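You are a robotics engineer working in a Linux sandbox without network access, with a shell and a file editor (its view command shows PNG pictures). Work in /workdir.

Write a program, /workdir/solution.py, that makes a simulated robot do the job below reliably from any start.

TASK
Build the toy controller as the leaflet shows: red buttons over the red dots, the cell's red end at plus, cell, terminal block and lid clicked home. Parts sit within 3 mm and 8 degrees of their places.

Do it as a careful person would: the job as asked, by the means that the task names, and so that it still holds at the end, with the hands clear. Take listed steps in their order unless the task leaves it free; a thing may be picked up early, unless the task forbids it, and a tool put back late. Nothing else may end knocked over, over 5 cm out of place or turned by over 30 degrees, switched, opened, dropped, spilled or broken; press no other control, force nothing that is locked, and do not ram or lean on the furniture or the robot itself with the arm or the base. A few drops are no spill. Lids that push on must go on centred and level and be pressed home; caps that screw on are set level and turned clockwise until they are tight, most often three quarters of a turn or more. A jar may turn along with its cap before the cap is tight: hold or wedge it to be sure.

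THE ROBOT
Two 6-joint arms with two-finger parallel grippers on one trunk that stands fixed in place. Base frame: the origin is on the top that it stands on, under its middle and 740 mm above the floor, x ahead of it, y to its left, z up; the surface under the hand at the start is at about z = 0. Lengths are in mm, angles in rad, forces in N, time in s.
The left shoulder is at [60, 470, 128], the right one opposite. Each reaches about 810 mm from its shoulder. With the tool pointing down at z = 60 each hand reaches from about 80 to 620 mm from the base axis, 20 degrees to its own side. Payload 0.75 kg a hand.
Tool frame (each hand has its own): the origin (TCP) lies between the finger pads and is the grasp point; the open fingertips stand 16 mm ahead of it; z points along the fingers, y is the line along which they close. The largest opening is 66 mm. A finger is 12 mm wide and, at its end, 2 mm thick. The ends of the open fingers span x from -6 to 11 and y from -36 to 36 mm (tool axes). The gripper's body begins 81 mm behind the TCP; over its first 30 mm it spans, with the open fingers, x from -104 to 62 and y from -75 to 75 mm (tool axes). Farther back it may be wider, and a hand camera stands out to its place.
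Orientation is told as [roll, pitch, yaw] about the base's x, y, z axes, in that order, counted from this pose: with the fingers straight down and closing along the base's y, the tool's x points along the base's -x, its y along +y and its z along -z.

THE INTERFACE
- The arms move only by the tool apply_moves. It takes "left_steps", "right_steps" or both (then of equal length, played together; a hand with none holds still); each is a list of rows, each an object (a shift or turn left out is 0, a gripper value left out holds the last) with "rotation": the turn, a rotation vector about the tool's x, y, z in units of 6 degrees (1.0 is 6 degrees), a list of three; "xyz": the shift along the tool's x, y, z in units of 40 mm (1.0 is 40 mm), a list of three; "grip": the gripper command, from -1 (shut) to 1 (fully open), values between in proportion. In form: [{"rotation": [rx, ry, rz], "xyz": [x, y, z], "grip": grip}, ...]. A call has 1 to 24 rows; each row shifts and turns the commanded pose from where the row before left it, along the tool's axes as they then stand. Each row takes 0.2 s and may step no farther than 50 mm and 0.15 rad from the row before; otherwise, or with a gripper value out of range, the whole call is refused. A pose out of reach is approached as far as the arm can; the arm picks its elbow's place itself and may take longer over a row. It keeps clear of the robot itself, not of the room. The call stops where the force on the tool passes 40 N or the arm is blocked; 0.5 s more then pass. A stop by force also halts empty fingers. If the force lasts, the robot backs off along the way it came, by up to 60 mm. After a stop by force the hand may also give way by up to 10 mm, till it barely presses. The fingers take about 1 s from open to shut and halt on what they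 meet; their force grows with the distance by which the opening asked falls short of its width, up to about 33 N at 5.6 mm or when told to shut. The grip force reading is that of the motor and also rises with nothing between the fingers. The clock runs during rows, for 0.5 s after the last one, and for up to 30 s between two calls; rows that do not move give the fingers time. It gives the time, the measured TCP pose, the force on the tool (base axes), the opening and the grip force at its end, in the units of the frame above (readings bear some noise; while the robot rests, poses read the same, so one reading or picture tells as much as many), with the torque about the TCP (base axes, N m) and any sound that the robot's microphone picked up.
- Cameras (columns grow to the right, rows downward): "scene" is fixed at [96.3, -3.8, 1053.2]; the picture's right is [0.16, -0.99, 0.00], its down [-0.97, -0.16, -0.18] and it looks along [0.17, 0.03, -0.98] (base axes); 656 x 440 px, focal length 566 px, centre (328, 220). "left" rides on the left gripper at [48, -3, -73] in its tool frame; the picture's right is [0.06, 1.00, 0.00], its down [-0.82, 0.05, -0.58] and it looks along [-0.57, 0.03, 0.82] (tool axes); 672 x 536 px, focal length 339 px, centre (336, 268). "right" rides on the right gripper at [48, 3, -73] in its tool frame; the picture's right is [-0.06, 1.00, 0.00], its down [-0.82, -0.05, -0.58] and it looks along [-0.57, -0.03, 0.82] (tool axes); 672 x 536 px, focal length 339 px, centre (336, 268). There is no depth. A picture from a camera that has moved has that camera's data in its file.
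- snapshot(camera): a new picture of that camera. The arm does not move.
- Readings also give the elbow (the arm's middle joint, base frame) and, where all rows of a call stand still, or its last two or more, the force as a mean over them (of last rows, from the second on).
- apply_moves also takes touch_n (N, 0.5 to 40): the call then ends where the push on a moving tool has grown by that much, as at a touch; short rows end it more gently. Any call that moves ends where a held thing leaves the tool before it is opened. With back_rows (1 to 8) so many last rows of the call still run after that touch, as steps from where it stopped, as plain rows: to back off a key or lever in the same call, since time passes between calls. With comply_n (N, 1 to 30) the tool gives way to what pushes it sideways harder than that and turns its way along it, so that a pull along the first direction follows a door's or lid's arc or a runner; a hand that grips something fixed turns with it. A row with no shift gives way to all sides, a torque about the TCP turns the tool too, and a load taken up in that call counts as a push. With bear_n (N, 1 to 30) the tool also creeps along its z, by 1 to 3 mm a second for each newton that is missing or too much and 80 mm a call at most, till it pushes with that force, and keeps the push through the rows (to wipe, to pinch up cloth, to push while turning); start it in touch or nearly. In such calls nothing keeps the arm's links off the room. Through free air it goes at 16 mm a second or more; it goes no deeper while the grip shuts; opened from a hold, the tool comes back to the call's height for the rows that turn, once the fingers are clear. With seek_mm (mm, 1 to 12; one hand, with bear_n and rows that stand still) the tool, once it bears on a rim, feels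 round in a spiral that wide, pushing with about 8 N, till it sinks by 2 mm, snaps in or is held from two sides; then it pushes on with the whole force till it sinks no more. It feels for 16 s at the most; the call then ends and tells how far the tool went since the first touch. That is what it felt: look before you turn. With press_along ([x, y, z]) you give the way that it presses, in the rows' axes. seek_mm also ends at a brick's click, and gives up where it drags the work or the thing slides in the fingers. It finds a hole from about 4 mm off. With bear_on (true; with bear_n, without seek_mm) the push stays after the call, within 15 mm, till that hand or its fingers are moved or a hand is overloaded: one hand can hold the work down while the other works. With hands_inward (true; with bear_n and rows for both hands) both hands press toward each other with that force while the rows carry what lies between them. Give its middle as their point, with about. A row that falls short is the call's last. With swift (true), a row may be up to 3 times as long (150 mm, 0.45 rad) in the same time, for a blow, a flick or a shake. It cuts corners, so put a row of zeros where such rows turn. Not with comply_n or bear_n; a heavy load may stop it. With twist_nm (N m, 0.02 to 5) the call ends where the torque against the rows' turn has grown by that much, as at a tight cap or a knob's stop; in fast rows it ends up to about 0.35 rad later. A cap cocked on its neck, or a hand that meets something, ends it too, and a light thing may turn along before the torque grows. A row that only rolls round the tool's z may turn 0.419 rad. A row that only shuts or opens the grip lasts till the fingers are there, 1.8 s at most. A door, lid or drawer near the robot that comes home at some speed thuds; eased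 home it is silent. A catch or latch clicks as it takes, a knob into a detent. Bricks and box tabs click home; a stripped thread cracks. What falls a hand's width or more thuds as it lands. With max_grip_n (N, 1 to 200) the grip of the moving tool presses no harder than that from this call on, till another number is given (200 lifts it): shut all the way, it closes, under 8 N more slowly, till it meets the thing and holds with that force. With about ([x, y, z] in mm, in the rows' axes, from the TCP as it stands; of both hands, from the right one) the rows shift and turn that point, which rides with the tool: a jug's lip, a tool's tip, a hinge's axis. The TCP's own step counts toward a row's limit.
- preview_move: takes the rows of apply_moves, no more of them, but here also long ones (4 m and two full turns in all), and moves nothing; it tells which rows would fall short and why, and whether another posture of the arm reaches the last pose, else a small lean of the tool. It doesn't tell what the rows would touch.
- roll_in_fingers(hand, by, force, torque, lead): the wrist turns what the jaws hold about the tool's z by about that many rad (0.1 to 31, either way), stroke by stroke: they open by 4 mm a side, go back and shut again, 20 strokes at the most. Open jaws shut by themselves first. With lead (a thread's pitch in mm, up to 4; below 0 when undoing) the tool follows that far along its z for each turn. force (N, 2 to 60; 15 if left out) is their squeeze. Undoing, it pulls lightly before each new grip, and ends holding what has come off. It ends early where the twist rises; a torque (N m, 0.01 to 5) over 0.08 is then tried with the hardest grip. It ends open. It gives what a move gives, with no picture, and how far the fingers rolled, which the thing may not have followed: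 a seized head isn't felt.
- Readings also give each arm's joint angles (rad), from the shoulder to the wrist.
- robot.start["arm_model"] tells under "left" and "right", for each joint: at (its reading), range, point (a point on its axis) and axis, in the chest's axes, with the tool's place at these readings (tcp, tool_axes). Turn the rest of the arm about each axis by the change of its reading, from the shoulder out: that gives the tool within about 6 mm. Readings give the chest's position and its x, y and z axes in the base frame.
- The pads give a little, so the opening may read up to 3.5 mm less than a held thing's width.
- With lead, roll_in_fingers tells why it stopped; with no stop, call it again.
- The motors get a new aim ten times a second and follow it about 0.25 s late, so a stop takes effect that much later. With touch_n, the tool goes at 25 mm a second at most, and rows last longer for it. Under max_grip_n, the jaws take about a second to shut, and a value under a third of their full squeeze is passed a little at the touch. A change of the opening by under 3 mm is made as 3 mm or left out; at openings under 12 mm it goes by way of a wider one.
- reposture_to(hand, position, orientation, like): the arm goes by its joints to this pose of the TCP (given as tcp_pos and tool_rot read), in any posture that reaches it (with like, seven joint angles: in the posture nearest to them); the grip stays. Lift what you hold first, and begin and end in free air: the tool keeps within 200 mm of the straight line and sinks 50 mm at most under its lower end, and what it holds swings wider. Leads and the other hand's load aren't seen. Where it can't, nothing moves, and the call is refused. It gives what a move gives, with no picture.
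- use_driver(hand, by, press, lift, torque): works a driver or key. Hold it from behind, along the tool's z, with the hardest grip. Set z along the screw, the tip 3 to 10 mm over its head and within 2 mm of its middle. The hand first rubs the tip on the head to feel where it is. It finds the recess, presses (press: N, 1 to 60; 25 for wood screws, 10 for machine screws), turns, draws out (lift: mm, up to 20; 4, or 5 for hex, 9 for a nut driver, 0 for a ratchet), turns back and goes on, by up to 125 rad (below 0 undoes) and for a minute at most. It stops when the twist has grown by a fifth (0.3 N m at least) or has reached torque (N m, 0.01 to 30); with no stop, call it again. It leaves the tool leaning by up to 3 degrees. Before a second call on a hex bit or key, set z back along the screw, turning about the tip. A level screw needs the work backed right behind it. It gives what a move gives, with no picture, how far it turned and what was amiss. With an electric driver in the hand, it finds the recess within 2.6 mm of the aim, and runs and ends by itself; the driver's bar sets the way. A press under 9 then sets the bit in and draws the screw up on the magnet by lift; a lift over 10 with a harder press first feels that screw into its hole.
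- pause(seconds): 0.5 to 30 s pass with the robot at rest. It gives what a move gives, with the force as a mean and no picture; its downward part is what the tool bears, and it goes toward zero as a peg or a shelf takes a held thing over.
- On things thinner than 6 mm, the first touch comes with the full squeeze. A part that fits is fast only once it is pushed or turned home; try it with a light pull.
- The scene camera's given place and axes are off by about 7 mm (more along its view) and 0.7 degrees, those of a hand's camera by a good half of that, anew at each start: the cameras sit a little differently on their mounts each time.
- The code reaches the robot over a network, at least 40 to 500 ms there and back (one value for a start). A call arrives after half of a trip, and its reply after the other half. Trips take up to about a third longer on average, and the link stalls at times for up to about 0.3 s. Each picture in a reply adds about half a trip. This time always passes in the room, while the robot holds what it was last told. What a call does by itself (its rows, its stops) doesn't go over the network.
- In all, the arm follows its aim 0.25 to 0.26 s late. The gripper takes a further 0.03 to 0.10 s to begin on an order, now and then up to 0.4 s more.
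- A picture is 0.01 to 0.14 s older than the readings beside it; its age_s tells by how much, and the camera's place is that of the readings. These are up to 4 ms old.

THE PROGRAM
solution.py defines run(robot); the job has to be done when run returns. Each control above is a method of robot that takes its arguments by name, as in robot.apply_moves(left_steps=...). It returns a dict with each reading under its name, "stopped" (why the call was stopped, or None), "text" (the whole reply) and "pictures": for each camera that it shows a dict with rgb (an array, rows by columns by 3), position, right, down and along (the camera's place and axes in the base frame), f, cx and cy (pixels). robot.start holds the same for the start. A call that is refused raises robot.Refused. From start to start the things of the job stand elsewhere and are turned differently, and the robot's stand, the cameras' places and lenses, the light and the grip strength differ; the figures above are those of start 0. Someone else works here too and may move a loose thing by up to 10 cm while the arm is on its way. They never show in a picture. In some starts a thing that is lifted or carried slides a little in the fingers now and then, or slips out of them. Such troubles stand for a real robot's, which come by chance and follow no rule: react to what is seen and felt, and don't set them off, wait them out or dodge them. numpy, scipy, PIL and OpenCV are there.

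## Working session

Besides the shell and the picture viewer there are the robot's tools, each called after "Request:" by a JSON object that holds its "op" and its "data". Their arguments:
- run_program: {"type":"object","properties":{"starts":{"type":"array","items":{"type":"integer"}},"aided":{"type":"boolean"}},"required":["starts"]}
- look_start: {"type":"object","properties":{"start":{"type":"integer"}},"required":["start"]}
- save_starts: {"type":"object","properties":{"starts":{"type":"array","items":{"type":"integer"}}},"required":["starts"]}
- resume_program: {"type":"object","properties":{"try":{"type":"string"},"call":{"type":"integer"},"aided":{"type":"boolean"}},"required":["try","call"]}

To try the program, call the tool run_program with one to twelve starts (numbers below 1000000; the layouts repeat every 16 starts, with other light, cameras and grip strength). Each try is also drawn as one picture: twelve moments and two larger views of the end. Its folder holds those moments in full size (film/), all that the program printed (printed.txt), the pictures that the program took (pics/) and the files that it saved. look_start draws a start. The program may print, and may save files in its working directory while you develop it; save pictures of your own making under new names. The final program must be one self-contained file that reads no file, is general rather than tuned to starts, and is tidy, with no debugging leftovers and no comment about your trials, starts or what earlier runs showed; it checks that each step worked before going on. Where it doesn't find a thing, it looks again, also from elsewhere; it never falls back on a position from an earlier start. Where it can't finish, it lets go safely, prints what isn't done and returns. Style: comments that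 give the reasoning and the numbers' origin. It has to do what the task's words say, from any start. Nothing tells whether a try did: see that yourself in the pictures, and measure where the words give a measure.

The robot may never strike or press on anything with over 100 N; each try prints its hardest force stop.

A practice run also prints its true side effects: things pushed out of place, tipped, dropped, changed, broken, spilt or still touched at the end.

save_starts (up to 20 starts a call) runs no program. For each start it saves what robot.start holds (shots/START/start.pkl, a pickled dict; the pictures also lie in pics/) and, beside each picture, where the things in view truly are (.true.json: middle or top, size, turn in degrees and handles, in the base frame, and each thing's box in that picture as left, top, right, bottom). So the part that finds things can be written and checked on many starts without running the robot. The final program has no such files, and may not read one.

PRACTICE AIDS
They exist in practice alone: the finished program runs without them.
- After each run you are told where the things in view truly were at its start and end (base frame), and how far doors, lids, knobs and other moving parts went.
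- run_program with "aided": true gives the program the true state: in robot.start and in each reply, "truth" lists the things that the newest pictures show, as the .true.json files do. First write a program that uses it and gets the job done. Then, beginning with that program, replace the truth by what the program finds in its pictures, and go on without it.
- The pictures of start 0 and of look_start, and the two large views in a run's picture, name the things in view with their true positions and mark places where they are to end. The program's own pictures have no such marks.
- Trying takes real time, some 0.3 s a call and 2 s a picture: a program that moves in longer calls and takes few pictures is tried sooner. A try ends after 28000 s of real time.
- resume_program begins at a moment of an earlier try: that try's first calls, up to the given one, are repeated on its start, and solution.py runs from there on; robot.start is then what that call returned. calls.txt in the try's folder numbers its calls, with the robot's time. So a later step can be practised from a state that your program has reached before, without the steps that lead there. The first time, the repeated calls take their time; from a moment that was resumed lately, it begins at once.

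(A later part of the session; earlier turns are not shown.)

View /workdir/v/a.png

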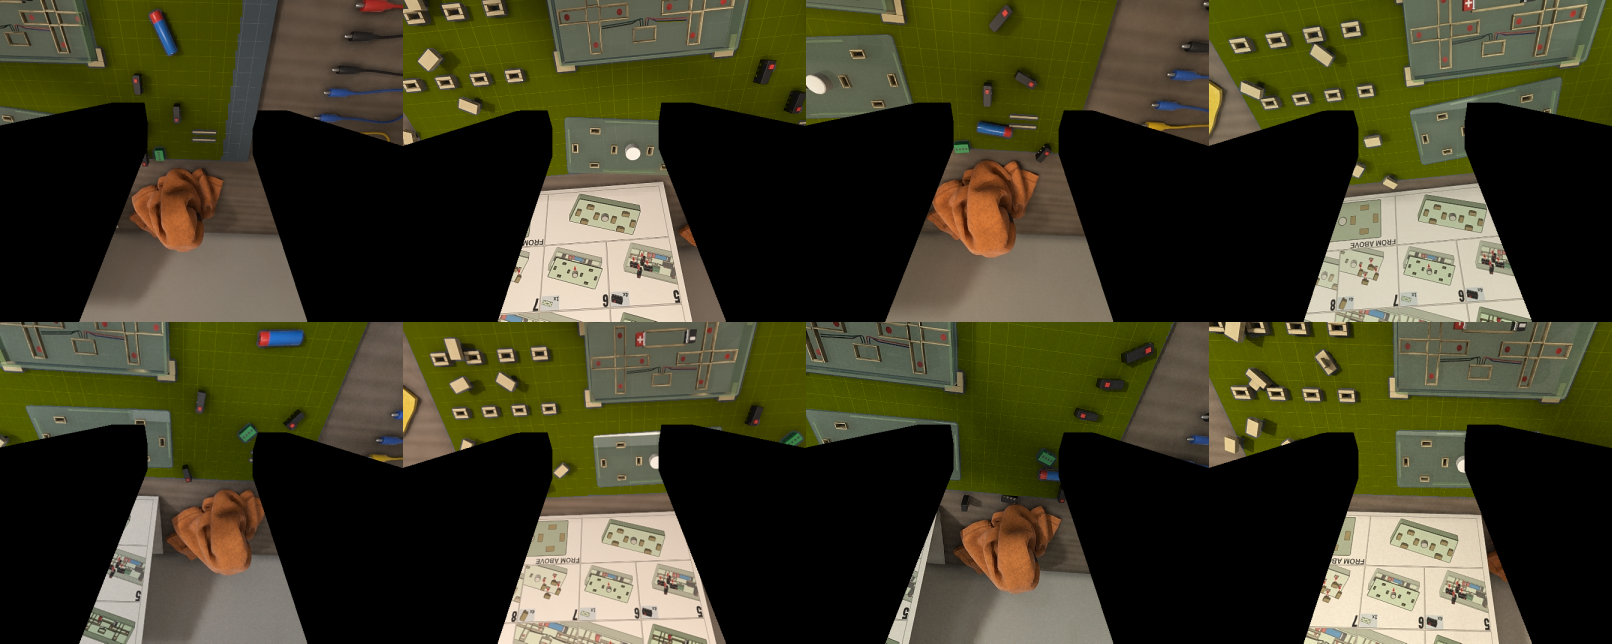

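```bash
cd /workdir; ls; wc -l src/*.py; cat src/a_geometry.py
```

```text
D_left.pkl
D_right.pkl
V0.pkl
X.pkl
base_x.py
dims.py
grid.py
kin.py
mont.py
ortho.py
pics
rc.py
runs
shots
solution.py
src
start0
t1.py
t2.py
t3.py
t4.py
t5.py
t6.out
t6.py
t7.py
v
xlib.py
  123 src/a_geometry.py
  148 src/b_shapes.py
  244 src/c_render.py
  515 total
"""Builds the toy controller: cell, terminal block, eight switches, lid, eight key pads.

Everything is reckoned in the frame of the mat: origin on the table under the middle of the
controller's housing, X to the robot's right, Y away from it, Z up; mm and rad.
"""
import itertools

import cv2
import numpy as np
from scipy.spatial import ConvexHull
from scipy.spatial.transform import Rotation


# ----------------------------------------------------------------------------- poses

def rot(vector):
    return Rotation.from_rotvec(vector).as_matrix()


def rotvec(matrix):
    return Rotation.from_matrix(matrix).as_rotvec()


def rx(a):
    c, s = np.cos(a), np.sin(a)
    return np.array([[1, 0, 0], [0, c, -s], [0, s, c]])


def ry(a):
    c, s = np.cos(a), np.sin(a)
    return np.array([[c, 0, s], [0, 1, 0], [-s, 0, c]])


def rz(a):
    c, s = np.cos(a), np.sin(a)
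    return np.array([[c, -s, 0], [s, c, 0], [0, 0, 1]])


def pose(place=(0, 0, 0), axes=np.eye(3)):
    result = np.eye(4)
    result[:3, :3], result[:3, 3] = axes, place
    return result


def inverse(T):
    return pose(-T[:3, :3].T @ T[:3, 3], T[:3, :3].T)


def apply(T, points):
    return np.asarray(points) @ T[:3, :3].T + T[:3, 3]


def shifted(T, by):
    return pose(T[:3, 3] + by, T[:3, :3])


def nudged(T, step):
    """T moved by step[:3] and turned about its own origin by step[3:], in the outer axes."""
    return pose(T[:3, 3] + step[:3], rot(step[3:]) @ T[:3, :3])


def difference(a, b):
    """The step that nudges b onto a."""
    return np.r_[a[:3, 3] - b[:3, 3], rotvec(a[:3, :3] @ b[:3, :3].T)]


def norm(vector, axis=-1):
    return np.linalg.norm(vector, axis=axis)


UP = np.array([0, 0, 1.0])
DEG = np.pi / 180


# ----------------------------------------------------------------------------- the arms' build

# Shoulders, link lengths and joint ranges are those of robot.start["arm_model"]. The left arm
# counts its three roll joints the other way round; here both are counted like the right one.
SHOULDER = {"left": np.array([60, 470, 128.0]), "right": np.array([60, -470, 128.0])}
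JOINT_SIGN = {"left": np.array([-1, 1, 1, -1, 1, -1]), "right": np.ones(6)}
UPPER_ARM, FOREARM, HAND = np.array([59.55, 0, 300]), 300.0, 199.8
# The elbow is straight at 0.2 rad and the wrist at 0; both are kept bent.
JOINT_LOW = np.array([-3.0, -1.75, 0.42, -3.0, 0.15, -3.0])
JOINT_HIGH = np.array([3.0, 1.17, 3.05, 3.0, 2.14, 3.0])
FINGERS_DOWN = np.diag([-1.0, 1, -1])


def chain(side, q):
    """The tool's pose in the robot's frame, with each joint's axis and a point on it."""
    shoulder, waist = SHOULDER[side], rz(q[0])
    upper = waist @ ry(q[1])
    elbow, fore = shoulder + upper @ UPPER_ARM, upper @ ry(q[2])
    wrist, rolled = elbow + FOREARM * fore[:, 2], fore @ rz(q[3])
    tool = rolled @ ry(q[4]) @ rz(q[5])
    axes = np.array([UP, waist[:, 1], waist[:, 1], fore[:, 2], rolled[:, 1], tool[:, 2]])
    return pose(wrist + HAND * tool[:, 2], tool), axes, np.array([shoulder] * 2 + [elbow] + [wrist] * 3)


def solve_joints(side, T):
    """Elbow-up joint angles for tool poses (..., 4, 4) in the robot's frame; NaN out of reach."""
    x, y, z = np.moveaxis(T[..., :3, 3] - HAND * T[..., :3, 2] - SHOULDER[side], -1, 0)
    waist, out = np.arctan2(y, x), np.hypot(x, y)
    upper, crank = norm(UPPER_ARM), np.arctan2(UPPER_ARM[0], UPPER_ARM[2])
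    cosine = (out ** 2 + z ** 2 - upper ** 2 - FOREARM ** 2) / (2 * upper * FOREARM)
    bend = np.arccos(np.where(abs(cosine) <= 1, cosine, np.nan))
    lift = np.arctan2(out, z) - np.arctan2(FOREARM * np.sin(bend), upper + FOREARM * np.cos(bend))
    cw, sw, ce, se = np.cos(waist), np.sin(waist), np.cos(lift + bend), np.sin(lift + bend)
    fore = np.stack([np.stack([cw * ce, sw * ce, -se], -1), np.stack([-sw, cw, 0 * cw], -1),
                     np.stack([cw * se, sw * se, ce], -1)], -2)
    M = fore @ T[..., :3, :3]
    return np.stack([waist, lift - crank, bend + crank, np.arctan2(M[..., 1, 2], M[..., 0, 2]),
                     np.arccos(np.clip(M[..., 2, 2], -1, 1)), np.arctan2(M[..., 2, 1], -M[..., 2, 0])], -1)


def joint_loads(side, q):
    """Rough torque of the arm's own weight on each joint (N m), for links of 0.8, 0.7 and 0.9 kg."""
    tool, axes, at = chain(side, q)
    loads = np.zeros(6)
    for middle, mass, n in (((at[1] + at[2]) / 2, 0.8, 2), ((at[2] + at[3]) / 2, 0.7, 3),
                            (at[3] + 90 * tool[:3, 2], 0.9, 6)):
        lever = (middle - at[:n]) / 1000
        loads[:n] += 9.81 * mass * (axes[:n, 1] * lever[:, 0] - axes[:n, 0] * lever[:, 1])
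    return loads
```

```bash
cd /workdir; cat src/b_shapes.py
```

```text
# ----------------------------------------------------------------------------- shapes
# A shape is a list of flat faces (corners, outward normal, material). All sizes below were
# measured by matching renderings to hand-camera pictures, with the mat's grid as the scale.

def span(half, middle=0):
    return middle - half, middle + half


def hull(material, points):
    points, faces = np.array(points, float), []
    for plane in np.unique(ConvexHull(points).equations.round(5) + 0.0, axis=0):
        corners = points[abs(points @ plane[:3] + plane[3]) < 5e-3]
        spokes = corners - corners.mean(0)
        order = np.argsort(np.arctan2(spokes @ np.cross(plane[:3], spokes[0]), spokes @ spokes[0]))
        faces.append((corners[order], plane[:3], material))
    return faces


def block(material, xs, ys, zs):
    return hull(material, list(itertools.product(xs, ys, zs)))


def ring(middle, radius, axis, n):
    t = np.arange(n) * 2 * np.pi / n
    return np.array(middle) + np.roll(np.c_[0 * t, radius * np.cos(t), radius * np.sin(t)], axis, 1)


def rod(material, middle, radius, axis, ends, n=20):
    return hull(material, np.vstack([ring(middle + np.eye(3)[axis] * end, radius, axis, n) for end in ends]))


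def spot(material, middle, radius, axis, sign=1, n=10):
    """A round mark on a face whose normal is +-axis."""
    return [(ring(middle, radius, axis, n)[::sign], sign * np.eye(3)[axis], material)]


def moved(faces, T):
    return [(apply(T, corners), T[:3, :3] @ normal, material) for corners, normal, material in faces]


def socket(half_x, half_y, wall, bottom, top, lead, drop):
    """Four wooden walls round an opening, whose mouth widens by `lead` over its last `drop` mm."""
    faces = []
    for k in range(4):
        along, inner = (half_x + wall, half_y) if k % 2 == 0 else (half_y + wall, half_x)
        section = [(inner, bottom), (inner + wall, bottom), (inner + wall, top), (inner + lead, top),
                   (inner, top - drop)]
        side = hull("wood", [(x, y, z) for x in span(along) for y, z in section])
        faces += moved(side, pose(axes=rz(k * np.pi / 2)))
    return faces


class Model:
    """A shape made ready for rendering. Faces of one material and direction share one shade."""

    def __init__(self, faces):
        most = max(len(face[0]) for face in faces)
        self.faces = faces
        self.corners = np.array([np.vstack([c] + [c[-1:]] * (most - len(c))) for c, _, _ in faces])
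        self.points = np.unique(self.corners.reshape(-1, 3).round(2), axis=0)
        self.normals = np.array([normal for _, normal, _ in faces])
        self.offsets = (self.normals * self.corners[:, 0]).sum(1)
        keys = [(material, *np.round(normal * 2.2).astype(int)) for _, normal, material in faces]
        shades = sorted(set(keys))
        self.shade = np.array([shades.index(key) + 1 for key in keys])
        self.materials = [None] + [key[0] for key in shades]


MAT_TOP, FLOOR, POCKET_TOP = 11.0, 14.0, 20.0
MAT_X, MAT_Y = span(330), (-75, 215)
GRID_PITCH = 20.0
# The eight arms of the two crosses, left cross first; each frame's x points away from its cross.
ARMS_OF_CROSSES = [pose([x, 0, 0], rz(k * np.pi / 2)) for x in (-58, 58) for k in range(4)]
DOTS = np.array([apply(arm, [30, 0, FLOOR]) for arm in ARMS_OF_CROSSES])
STANDS = [pose([165 + 45 * k, y, 0]) for y in (-15, 55) for k in range(4)]


def housing_faces():
    faces = moved(socket(11.25, 5.8, 2.15, FLOOR, 19, 1, 1.6), pose([0, 24, 0]))
    for arm, dot in zip(ARMS_OF_CROSSES, DOTS):
        faces += moved(socket(14.25, 5.25, 2.15, FLOOR, POCKET_TOP, 1, 1.6), arm @ pose([23, 0, 0]))
        faces += spot("red", dot + 0.3 * UP, 3.05, 2, n=16)
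    for s, colour in ((-1, "black"), (1, "red")):
        faces += block("wood", span(27.8), span(1, -24 + 8.4 * s), (FLOOR, 21))
        faces += block(colour, (28.4 * s, 37.7 * s), span(6.9, -24), (FLOOR, 24.8))
        contact = [(25.8, FLOOR), (28.4, FLOOR), (28.4, 24.8), (26.6, 24.8), (25.8, 23.6)]
        faces += hull("metal", [(s * x, y, z) for y in span(6.9, -24) for x, z in contact])
    for xs, ys in ((span(3.5, 33.2), span(1, -24)), (span(1, 33.2), span(3.5, -24)),
                   (span(3.3, -33.2), span(1.6, -21.6))):
        faces += block("white", xs, ys, (24, 25))
    return faces


# Each part's frame is in the middle of its body, z up and x along its length as it is fitted.
def switch_faces():
    faces = block("black", span(13.9), span(4.85), span(7.9))
    faces += block("red", span(2.45, 7), span(2.2), (7, 10.5))
    for x in (-5, 1.5, 8):
        faces += block("metal", span(1.7, x), span(5.15), (-7.5, -3.6))
    for s in (-1, 1):
        faces += spot("brass", (11, 4.9 * s, 5), 1.6, 1, s) + spot("brass", (-11, 4.9 * s, -5), 1.6, 1, s)
    return faces


def terminal_faces():
    """Screws on top; the wire holes face -y, toward the wires in the housing."""
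    faces = block("green", span(10.9), span(5.4), span(7.4))
    for x in (-7.5, -2.5, 2.5, 7.5):
        faces += block("metal", span(1.55, x), (-5.6, -5), (-2.2, 2))
        faces += spot("metal", (x, 0, 7.5), 2.1, 2)
    return faces


def pad_faces():
    return block("wood", span(11), span(6.5), span(4)) + block("wood", span(5), span(2), (-16, -3))


def cell_faces():
    return rod("blue", (0, 0, 0), 7.05, 0, (-24.7, 14.8)) + rod("red", (0, 0, 0), 7.05, 0, (14.8, 24.7))


def lid_faces():
    """The knob and the collars of the slots; the plate is see-through. z = 0 is the plate's top."""
    faces = rod("white", (0, 0, 0), 10.9, 2, (0, 14.5), 24)
    for arm in ARMS_OF_CROSSES:
        faces += moved(socket(2.33, 5.35, 2.15, 0, 2.2, 1.2, 1.6), arm @ pose([30, 0, 0]))
    return faces


def finger_section(z):
    """(least x, greatest x, thickness) of a finger at the tool's z: it widens behind its tip."""
    back = TIP - z
    return -1.5 - 0.18 * back, 8.5 + 0.26 * back, 2 + 0.3 * back


def finger_faces(opening, length):
    faces = []
    for s in (-1, 1):
        sections = [(z, *finger_section(z)) for z in (TIP, TIP - length)]
        faces += hull("black", [(x, s * (opening / 2 + t), z) for z, x0, x1, thick in sections
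                                for x in (x0, x1) for t in (0, thick)])
    return faces


TIP, TIP_MIDDLE, WIDE_OPEN = 15.8, 3.5, 66.0
HOUSING = Model(housing_faces())
```

```bash
cd /workdir; cat src/c_render.py
```

```text
# ----------------------------------------------------------------------------- pictures and rendering

FOCAL, CENTRE, SIZE = 339.0, np.array([336.0, 268.0]), (672, 536)     # the hand cameras' lens


def blur(image, sigma):
    return cv2.GaussianBlur(image, (0, 0), sigma, borderType=cv2.BORDER_REPLICATE) if sigma else image


def grow(mask, by):
    return cv2.dilate(mask.astype(np.uint8), np.ones((2 * by + 1,) * 2, np.uint8)) > 0


def rays(pixels):
    return np.c_[(np.asarray(pixels) - CENTRE) / FOCAL, np.ones(len(pixels))]


def project(camera, points):
    local = apply(inverse(camera), points)
    return local[..., :2] / np.maximum(local[..., 2:], 1e-3) * FOCAL + CENTRE


def on_plane(camera, pixels, height):
    """Where these pixels' rays meet a level plane (very far off for rays that don't go down)."""
    directions = rays(pixels) @ camera[:3, :3].T
    return camera[:3, 3] + directions * ((height - camera[2, 3]) / np.minimum(directions[:, 2:], -1e-3))


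def render(model, M, window=(0, 0, *SIZE), scale=1.0):
    """Shade number and 1/depth over a window of the picture, for the model at M in the camera's frame."""
    x0, y0, x1, y1 = window
    X, Y = ((((np.arange(round((b - a) * scale)) + 0.5) / scale + a - c) / FOCAL).astype(np.float32)
            for a, b, c in ((x0, x1, CENTRE[0]), (y0, y1, CENTRE[1])))
    shades, nearness = np.zeros((len(Y), len(X)), np.uint8), np.zeros((len(Y), len(X)), np.float32)
    corners, normals = apply(M, model.corners), model.normals @ M[:3, :3].T
    offsets = model.offsets + normals @ M[:3, 3]
    front = np.nonzero((offsets < -1e-3) & (corners[..., 2].min(1) > 3))[0]
    corners, planes = corners[front], (normals[front] / offsets[front, None]).astype(np.float32)
    flat = corners[..., :2] / corners[..., 2:]
    columns = np.searchsorted(X, [flat[..., 0].min(1), flat[..., 0].max(1)])
    rows = np.searchsorted(Y, [flat[..., 1].min(1), flat[..., 1].max(1)])
    # Each edge bounds its face from the left or from the right; `cuts` is where, row by row.
    edges = np.cross(np.roll(corners, -1, 1), corners)
    slope = np.where(abs(edges[..., :1]) < 1e-6, 1e-6, edges[..., :1])
    cuts = -(edges[..., 1:2] * Y + edges[..., 2:] + 1e-3) / slope
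    lefts, rights = np.where(slope > 0, cuts, -9).max(1), np.where(slope < 0, cuts, 9).min(1)
    for i in np.nonzero((columns[1] > columns[0]) & (rows[1] > rows[0]))[0]:
        u, v = slice(*columns[:, i]), slice(*rows[:, i])
        near = planes[i, 0] * X[u] + (planes[i, 1] * Y[v, None] + planes[i, 2])
        seen = (X[u] >= lefts[i, v, None]) & (X[u] <= rights[i, v, None]) & (near > nearness[v, u])
        np.copyto(nearness[v, u], near, where=seen)
        shades[v, u][seen] = model.shade[front[i]]
    return shades, nearness


def window_round(camera, points, margin):
    local = apply(inverse(camera), points)
    pixels = project(camera, points)[local[:, 2] > 3]
    if not len(pixels):
        return None
    low, high = np.maximum(pixels.min(0) - margin, 0), np.minimum(pixels.max(0) + margin, SIZE)
    return (*low.astype(int), *high.astype(int)) if (high - low).min() > margin + 2 else None


def crop(image, window):
    return image[window[1]:window[3], window[0]:window[2]]


def imitate(model, where, view, soften):
    """Paints the model as the view's camera would see it, to be compared with the real picture.

    Nothing is assumed about the light: each shade gets the colour that suits the picture best, and
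    the background is carried in from round the outline. Both pictures are blurred by `soften`.
    """
    window = window_round(view.camera, apply(where, model.points), 8 + 3 * soften)
    if window is None:
        return None
    shades, nearness = render(model, inverse(view.camera) @ where, window, 3)
    real, usable = crop(view.rgb, window), crop(view.usable, window)
    present = np.nonzero(np.bincount(shades.ravel())[1:])[0] + 1
    if not len(present):
        return None
    sigma = np.hypot(0.7, soften)       # 0.7 px is the cameras' own blur
    cover = [cv2.resize((shades == k).view(np.uint8) * np.uint8(255), real.shape[1::-1],
                        interpolation=cv2.INTER_AREA).astype(np.float32) / 255 for k in present]
    outside = ((blur(sum(cover), 0.6 * sigma + 0.4) < 0.03) & usable).astype(np.float32)
    cover = np.stack([blur(c, sigma) for c in cover], -1)
    solid = cover.sum(-1)
    used = (solid > 0.02) & (blur(usable.astype(np.float32), sigma) > 0.97)
    if used.sum() < 30:
        return None
    known = np.dstack([real * outside[..., None], outside])
    known = blur(known, 2.5) + 0.02 * cv2.blur(known, (25, 25))
    behind = (1 - solid)[..., None] * known[..., :3] / (known[..., 3:] + 1e-9)
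    real = blur(real, soften)
    A, wanted, weight = cover[used], (real - behind)[used], np.ones(used.sum(), np.float32)
    for _ in range(2):
        weighted = A * weight[:, None]
        colours = np.linalg.solve(weighted.T @ A + 0.3 * np.eye(len(present)),
                                  weighted.T @ wanted + 0.3 * wanted.sum(0) / A.sum()).astype(np.float32)
        misfit = ((wanted - A @ colours) ** 2).sum(1)
        weight = 1 / (1 + misfit / (4 * np.median(misfit) + 1))
    return dict(real=real, painted=cover @ colours + behind, used=used, window=window, solid=solid,
                nearness=nearness[1::3, 1::3], shades=shades[1::3, 1::3])


def pull_of_view(model, where, view, soften):
    """Normal equations for the nudge of the model that makes its painting more like the picture."""
    shown = imitate(model, where, view, soften)
    if shown is None:
        return np.zeros((6, 6)), np.zeros(6)
    reach = 2 * int(2 * np.hypot(1, soften)) + 1
    nearness = cv2.dilate(shown["nearness"], np.ones((reach, reach), np.uint8))
    gx, gy = (cv2.Sobel(shown["painted"], -1, a, 1 - a, ksize=1) / 2 for a in (1, 0))
    contrast = (gx * gx + gy * gy).sum(-1)
    edge = shown["used"] & (nearness > 0) & (contrast > 0.5)
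    if edge.sum() < 10:
        return np.zeros((6, 6)), np.zeros(6)
    ray = rays(np.argwhere(edge)[:, ::-1] + 0.5 + shown["window"][:2])
    near, axes = nearness[edge][:, None], view.camera[:3, :3]
    lever = apply(view.camera, ray / near) - where[:3, 3]
    J = 0
    for k, gradient in enumerate((gx, gy)):
        flow = (axes[:, k] - ray[:, k:k + 1] * axes[:, 2]) * FOCAL * near
        J = J - gradient[edge][..., None] * np.c_[flow, np.cross(lever, flow)][:, None]
    error = (shown["real"] - shown["painted"])[edge]
    misfit = (error ** 2).sum(1)
    # Glare, shadows and stray things count little; neighbouring pixels are not independent.
    weight = 1 / (np.median(misfit) + 0.05 * contrast[edge] + 2 + misfit / 3) / (6 + 6 * soften ** 2)
    J = J.reshape(-1, 6)
    weighted = J.T * np.repeat(weight, 3)
    return weighted @ J, weighted @ error.ravel()


def fit(model, where, views, doubt, softens=(2, 2, 1, 1, 0, 0), expected=None):
    """Refines a model's pose on the views. `doubt` is how far it may stray from the expected pose.

    Returns the pose and its covariance.
    """
    expected = where if expected is None else expected
    prior = np.diag(1 / np.array(doubt, float) ** 2)
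    for soften in softens:
        H, g = prior.copy(), prior @ difference(expected, where)
        for view in views:
            more_H, more_g = pull_of_view(model, where, view, soften)
            H, g = H + more_H, g + more_g
        # The colours adapt to a misplaced model and so damp each step; 1.25 makes up for it.
        where = nudged(where, 1.25 * np.linalg.solve(H, g))
    return where, np.linalg.inv(H)


# ----------------------------------------------------------------------------- the mat's grid

def line_points(rgb, where):
    """Sub-pixel points on thin bright lines, with the lines' normals."""
    light = blur(np.log(rgb.sum(2) + 18), 1.3)
    gx, gy = cv2.Sobel(light, -1, 1, 0, ksize=1) / 2, cv2.Sobel(light, -1, 0, 1, ksize=1) / 2
    xx, yy = cv2.Sobel(light, -1, 2, 0, ksize=1), cv2.Sobel(light, -1, 0, 2, ksize=1)
    xy = cv2.Sobel(gx, -1, 0, 1, ksize=1) / 2
    strength = np.maximum(np.hypot((xx - yy) / 2, xy) - (xx + yy) / 2, 0)
    angle = np.arctan2(blur(-2 * xy * strength, 3), blur((yy - xx) * strength, 3)) / 2
    nx, ny = np.cos(angle), np.sin(angle)
    curve = xx * nx * nx + 2 * xy * nx * ny + yy * ny * ny
    peak = -(gx * nx + gy * ny) / np.minimum(curve, -1e-6)
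    found = (curve < -0.007) & (abs(peak) < 0.55) & where
    _, labels, stats, _ = cv2.connectedComponentsWithStats(found.view(np.uint8))
    found &= stats[labels, cv2.CC_STAT_AREA] >= 12
    normals = np.c_[nx[found], ny[found]]
    return np.argwhere(found)[:, ::-1] + 0.5 + peak[found][:, None] * normals, normals


def settle_on_grid(camera, ray, family, widths):
    """Moves the camera till the rays meet the nearest grid lines. Gives pose, misses (px), information."""
    across, n = np.eye(3)[family], np.arange(len(ray))
    for width in widths:
        direction = ray @ camera[:3, :3].T
        depth = (MAT_TOP - camera[2, 3]) / direction[:, 2]
        lever = direction * depth[:, None]
        miss = (lever[n, family] + camera[family, 3] + GRID_PITCH / 2) % GRID_PITCH - GRID_PITCH / 2
        slope = across - np.outer(direction[n, family] / direction[:, 2], UP)
        to_pixels = FOCAL / depth / norm((slope @ camera[:3, :3])[:, :2])
        J, miss = np.c_[slope, np.cross(lever, slope)] * to_pixels[:, None], miss * to_pixels
        weighted = J.T / (1 + (miss / width) ** 2) ** 2
        H = weighted @ J + np.diag([0.1] * 3 + [1e3] * 3)
        camera = nudged(camera, -np.linalg.solve(H, weighted @ miss))
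    return camera, miss, H


def grid_guesses(camera, ray, planes):
    """Camera poses that suit the grid, for a reading that may be several degrees off."""
    for lean in itertools.product(np.arange(-3, 4) * 0.03, repeat=2):
        axes = rot([*lean, 0]) @ camera[:3, :3]
        normal = planes @ axes.T
        axes = rz(-np.angle(np.exp(4j * np.arctan2(normal[:, 1], normal[:, 0])).sum()) / 4) @ axes
        normal, direction = planes @ axes.T, ray @ axes.T
        family = (abs(normal[:, 1]) > abs(normal[:, 0])).astype(int)
        # At the right height the lines of each family fall in step with the grid's pitch.
        heights = (camera[2, 3] - MAT_TOP) * np.exp(np.linspace(-0.15, 0.15, 31))
        turns = np.outer(heights, direction[np.arange(len(ray)), family] / -direction[:, 2]) / GRID_PITCH
        sums = np.array([np.exp(2j * np.pi * turns[:, family == k]).sum(1) for k in (0, 1)])
        best = np.argmax(abs(sums).sum(0))
        place = -np.angle(sums[:, best]) / (2 * np.pi) * GRID_PITCH
        place += np.round((camera[:2, 3] - place) / GRID_PITCH) * GRID_PITCH
        yield abs(sums[:, best]).sum(), pose([*place, heights[best] + MAT_TOP], axes)


def camera_from_grid(rgb, on_mat, camera, rough):
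    """The camera's true pose (but for whole squares) and its covariance, or None."""
    pixels, normals = line_points(rgb, on_mat)
    near = norm(on_plane(camera, pixels, MAT_TOP) - camera[:3, 3]) < 2.5 * (camera[2, 3] - MAT_TOP)
    ray, normals = rays(pixels[near]), normals[near]
    if len(ray) < 200:
        return None
    planes = np.cross(ray, np.c_[-normals[:, 1], normals[:, 0], np.zeros(len(ray))])
    guesses = [camera]
    if rough:
        few = slice(None, None, len(ray) // 300 + 1)
        guesses = [g for _, g in sorted(grid_guesses(camera, ray[few], planes[few]), key=lambda g: -g[0])[:4]]
    results = []
    for guess in guesses:
        normal = planes @ guess[:3, :3].T
        family = (abs(normal[:, 1]) > abs(normal[:, 0])).astype(int)
        results.append(settle_on_grid(guess, ray, family, (8, 5, 3, 2, 1, 0.7, 0.5, 0.5)))
    camera, miss, H = max(results, key=lambda result: (abs(result[1]) < 0.8).sum())
    if (abs(miss) < 0.8).mean() < 0.8:
        return None
    # Points along one line share their errors, so each counts as good to 1.5 px only.
    return camera, np.linalg.inv(H) * 1.5 ** 2


def bare_mat(rgb, usable, camera, slack):
    """Pixels that show the blue mat: the bluest wide stretch where the mat should be."""
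    coarse = np.argwhere(np.ones((SIZE[1] // 4, SIZE[0] // 4)))[:, ::-1] * 4 + 2
    x, y, _ = on_plane(camera, coarse, MAT_TOP).T
    inside = (abs(x) < MAT_X[1] + slack) & (y > MAT_Y[0] - slack) & (y < MAT_Y[1] + slack)
    inside = np.kron(inside.reshape(SIZE[1] // 4, -1), np.ones((4, 4), bool)) & usable
    light = np.log(blur(rgb, 2) + 4)
    blue, green = light[..., 2] - light[..., 0], light[..., 2] - light[..., 1]
    if inside.sum() < 3000:
        return np.zeros_like(usable)
    bluest = inside & (blue + green > np.percentile((blue + green)[inside], 80))
    return inside & (abs(blue - np.median(blue[bluest])) < 0.14) & (abs(green - np.median(green[bluest])) < 0.08)
```

```bash
cd /workdir; cat xlib.py; cat t3.py; cat t7.py; cat mont.py
```

```text
def row(Ta,Tb,grip=None):
    D=inv(Ta)@Tb
    r={'xyz':(D[:3,3]/40).tolist(),'rotation':(rv(D[:3,:3])/np.radians(6)).tolist()}
    if grip is not None: r['grip']=grip
    return r
class A:
    def __init__(s,robot):
        s.r=robot; s.rep=robot.start; s.log=[]
        s.cmd={h:pose(s.rep,h) for h in('left','right')}
        s.cam={h:inv(pose(s.rep,h))@camT(s.rep['pictures'][h]) for h in('left','right')}
    def rec(s,h,tag=None,pic=None):
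        s.log.append(dict(h=h,tag=tag,cmd=s.cmd[h].copy(),rep={k:v for k,v in s.rep.items() if k not in('pictures','truth')},pic=pic))
    def path(s,h,Ts,grip=None,tag=None,**k):
        rows=[row(a,b,grip) for a,b in zip([s.cmd[h]]+Ts[:-1],Ts)]
        for i in range(0,len(rows),24):
            s.rep=s.r.apply_moves(**{h+'_steps':rows[i:i+24]},**k)
            if s.rep['stopped']: print('STOP',s.rep['stopped']); s.cmd[h]=pose(s.rep,h); s.rec(h,tag); return
            if 'out of reach' in s.rep['text']:
                print('SHORT',[l for l in s.rep['text'].split('\n') if 'reach' in l]); s.abs(h,Ts[-1]); return
        s.cmd[h]=Ts[-1]; s.rec(h,tag)
    def abs(s,h,T,tag=None):
        s.rep=s.r.reposture_to(hand=h,position=T[:3,3].tolist(),orientation=R2rpy(T[:3,:3]).tolist())
        s.cmd[h]=T; s.rec(h,tag)
    def line(s,h,T,step=30,grip=None,tag=None,hold=0,**k):
        Ta=s.cmd[h];v=rv(Ta[:3,:3].T@T[:3,:3]);d=T[:3,3]-Ta[:3,3]
        n=int(max(1,np.ceil(np.linalg.norm(d)/step),np.ceil(np.linalg.norm(v)/0.14)))
        s.path(h,[T_(Ta[:3,:3]@rm(v*i/n),Ta[:3,3]+d*i/n) for i in range(1,n+1)]+[T]*hold,grip,tag,**k)
    def jmove(s,h,T,lift=30,tag=None,grip=None):
        qa=ik(h,s.cmd[h]);qb=ik(h,T)
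        n=int(max(2,np.linalg.norm(qb-qa)/0.1,np.linalg.norm(T[:3,3]-s.cmd[h][:3,3])/25))+2
        Ts=[]
        for u in np.arange(1,n+1)/n:
            M=fk(h,qa+(qb-qa)*u);M[2,3]+=min(lift,max(0,130-M[2,3]))*np.sin(np.pi*u)**.7*(n>8) if u<1 else 0;Ts.append(M)
        s.path(h,Ts,grip,tag)
    def snap(s,h,tag=None):
        r=s.r.snapshot(camera=h);s.rec(h if h!='scene' else 'left',tag,r['pictures'][h]);return r['pictures'][h]
    def save(s): pickle.dump(s.log,open('log.pkl','wb'))
    def lookpose(s,h,target,yaw,pitch,tipz,v=120):
        R=Rz(np.radians(yaw))@Ry(np.radians(pitch))@R0
        C=T_(R)@s.cam[h];ray=C[:3,:3]@[0,(v-268)/339,1]
        pz=tipz-(R@[0,0,16])[2]
        t=(target[2]-(pz+C[2,3]))/ray[2]
        return T_(R,np.array(target)-ray*t-C[:3,3])
from grid import *
from scipy.optimize import least_squares
np.set_printoptions(suppress=True,linewidth=200,precision=2)
X=pickle.load(open('X.pkl','rb'))
def grav(h,q):
    T,J=fk(h,q,True);W=T[:3,3]-199.8*T[:3,2];E=SH[h]+Rz(q[0])@Ry(q[1])@[59.55,0,300]
    pts=[((SH[h]+E)/2,.8,2),((E+W)/2,.7,3),(W+T[:3,2]*90,.9,6)];piv=[SH[h],SH[h],E,W,W,W];tau=np.zeros(6)
    for p,m,n in pts:
        for j in range(n): tau[j]+=J[3:,j]@np.cross(p-piv[j],[0,0,-9.81*m])/1000
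    return tau
def model(h,q,tau,x):
    qq=q+x[:6]*1e-3+x[6:12]*tau*1e-3
    T=fk(h,qq);B=T_(rm(x[12:15]*1e-3));B[:3,3]=SH[h]-B[:3,:3]@SH[h]+x[15:18]
    return B@T@X[h]@T_(rm(x[18:21]*1e-3),x[21:24])
if __name__=='__main__':
  for h in SH:
    D=pickle.load(open(f'D_{h}.pkl','rb'));Q=[(d[0]+d[1]+2*d[2])/4 for d in D];TAU=[grav(h,q) for q in Q]
    def res(x,sig,wrap=True):
        out=[]
        for q,tau,d in zip(Q,TAU,D):
            M=T_(Rz(x[24]*1e-3),[x[25],x[26],0])@model(h,q,tau,x);e=M[:3,3]-d[3][:3,3];e[:2]=(e[:2]+10)%20-10 if wrap else 0
            out.append(np.r_[rv(M[:3,:3]@d[3][:3,:3].T)*1e3,e*3])
        return np.r_[np.ravel(out),x[:24]/sig]
    for name,sig in(('off',[50]*6+[1e-3]*12+[1e-3]*6),('off+he',[50]*6+[1e-3]*12+[10]*3+[4]*3),('off+he+grav',[50]*6+[20]*6+[1e-3]*6+[10]*3+[4]*3),('all',[50]*6+[20]*6+[20]*3+[4]*3+[10]*3+[4]*3)):
        sig=np.array(sig,float);s=least_squares(res,np.zeros(27),args=(sig,False));best=None
        for a in(-7,0,7):
            for b in(-7,0,7):
                x=s.x.copy();x[25:]=a,b;c=(res(x,sig)**2).sum()
                if best is None or c<best[0]:best=c,x
        s=least_squares(res,best[1],args=(sig,),loss='soft_l1',f_scale=2)
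        r=s.fun[:-24].reshape(-1,6);print(h,name,r.std(0)/[1,1,1,3,3,3]);print('   ',s.x[:6],s.x[6:12],s.x[12:18],s.x[18:24],s.x[24:])
import pickle,time
exec(''.join(open(f'/workdir/src/{n}.py').read() for n in('a_geometry','b_shapes','c_render')))
from kin import camT
from mont import mont
np.set_printoptions(suppress=True,linewidth=200,precision=2)
X=pickle.load(open('X.pkl','rb'));ims=[]
Mount=pose([-40,-288,0],rz(np.pi/2))
for i in range(16):
  for h in('left','right'):
    p=pickle.load(open(f'shots/{i}/start.pkl','rb'))['pictures'][h];C=Mount@camT(p);rgb=p['rgb'].astype(np.float32)
    t0=time.time();us=~grow(render(Model(finger_faces(66,85)),inverse(X[h]))[0]>0,22)
    m=bare_mat(rgb,us,C,30);o=camera_from_grid(rgb,~grow(~m,3),C,True)
    print(i,h,m.sum(),np.median(rgb[m],0),None if o is None else (difference(o[0],C)*[1,1,1,57,57,57],np.sqrt(np.diag(o[1]))*[1,1,1,57,57,57]),round(time.time()-t0,2))
    if i in(4,7,9,14): ims.append(np.where(m[...,None],p['rgb']*[1,1,0],p['rgb']*us[...,None]).astype(np.uint8)[...,::-1])
mont(ims,'v/a.png',4,.6)
import sys, cv2, numpy as np
def mont(files,out,cols=2,scale=1.0):
    ims=[cv2.imread(f) if isinstance(f,str) else f for f in files]
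    ims=[cv2.resize(i,None,fx=scale,fy=scale,interpolation=cv2.INTER_AREA if scale<1 else cv2.INTER_CUBIC) for i in ims]
    h=max(i.shape[0] for i in ims);w=max(i.shape[1] for i in ims)
    rows=(len(ims)+cols-1)//cols
    M=np.zeros((rows*h,cols*w,3),np.uint8)
    for k,i in enumerate(ims):
        M[k//cols*h:k//cols*h+i.shape[0],k%cols*w:k%cols*w+i.shape[1]]=i
    cv2.imwrite(out,M)
if __name__=='__main__':
    mont(sys.argv[4:],sys.argv[1],int(sys.argv[2]),float(sys.argv[3]))
```

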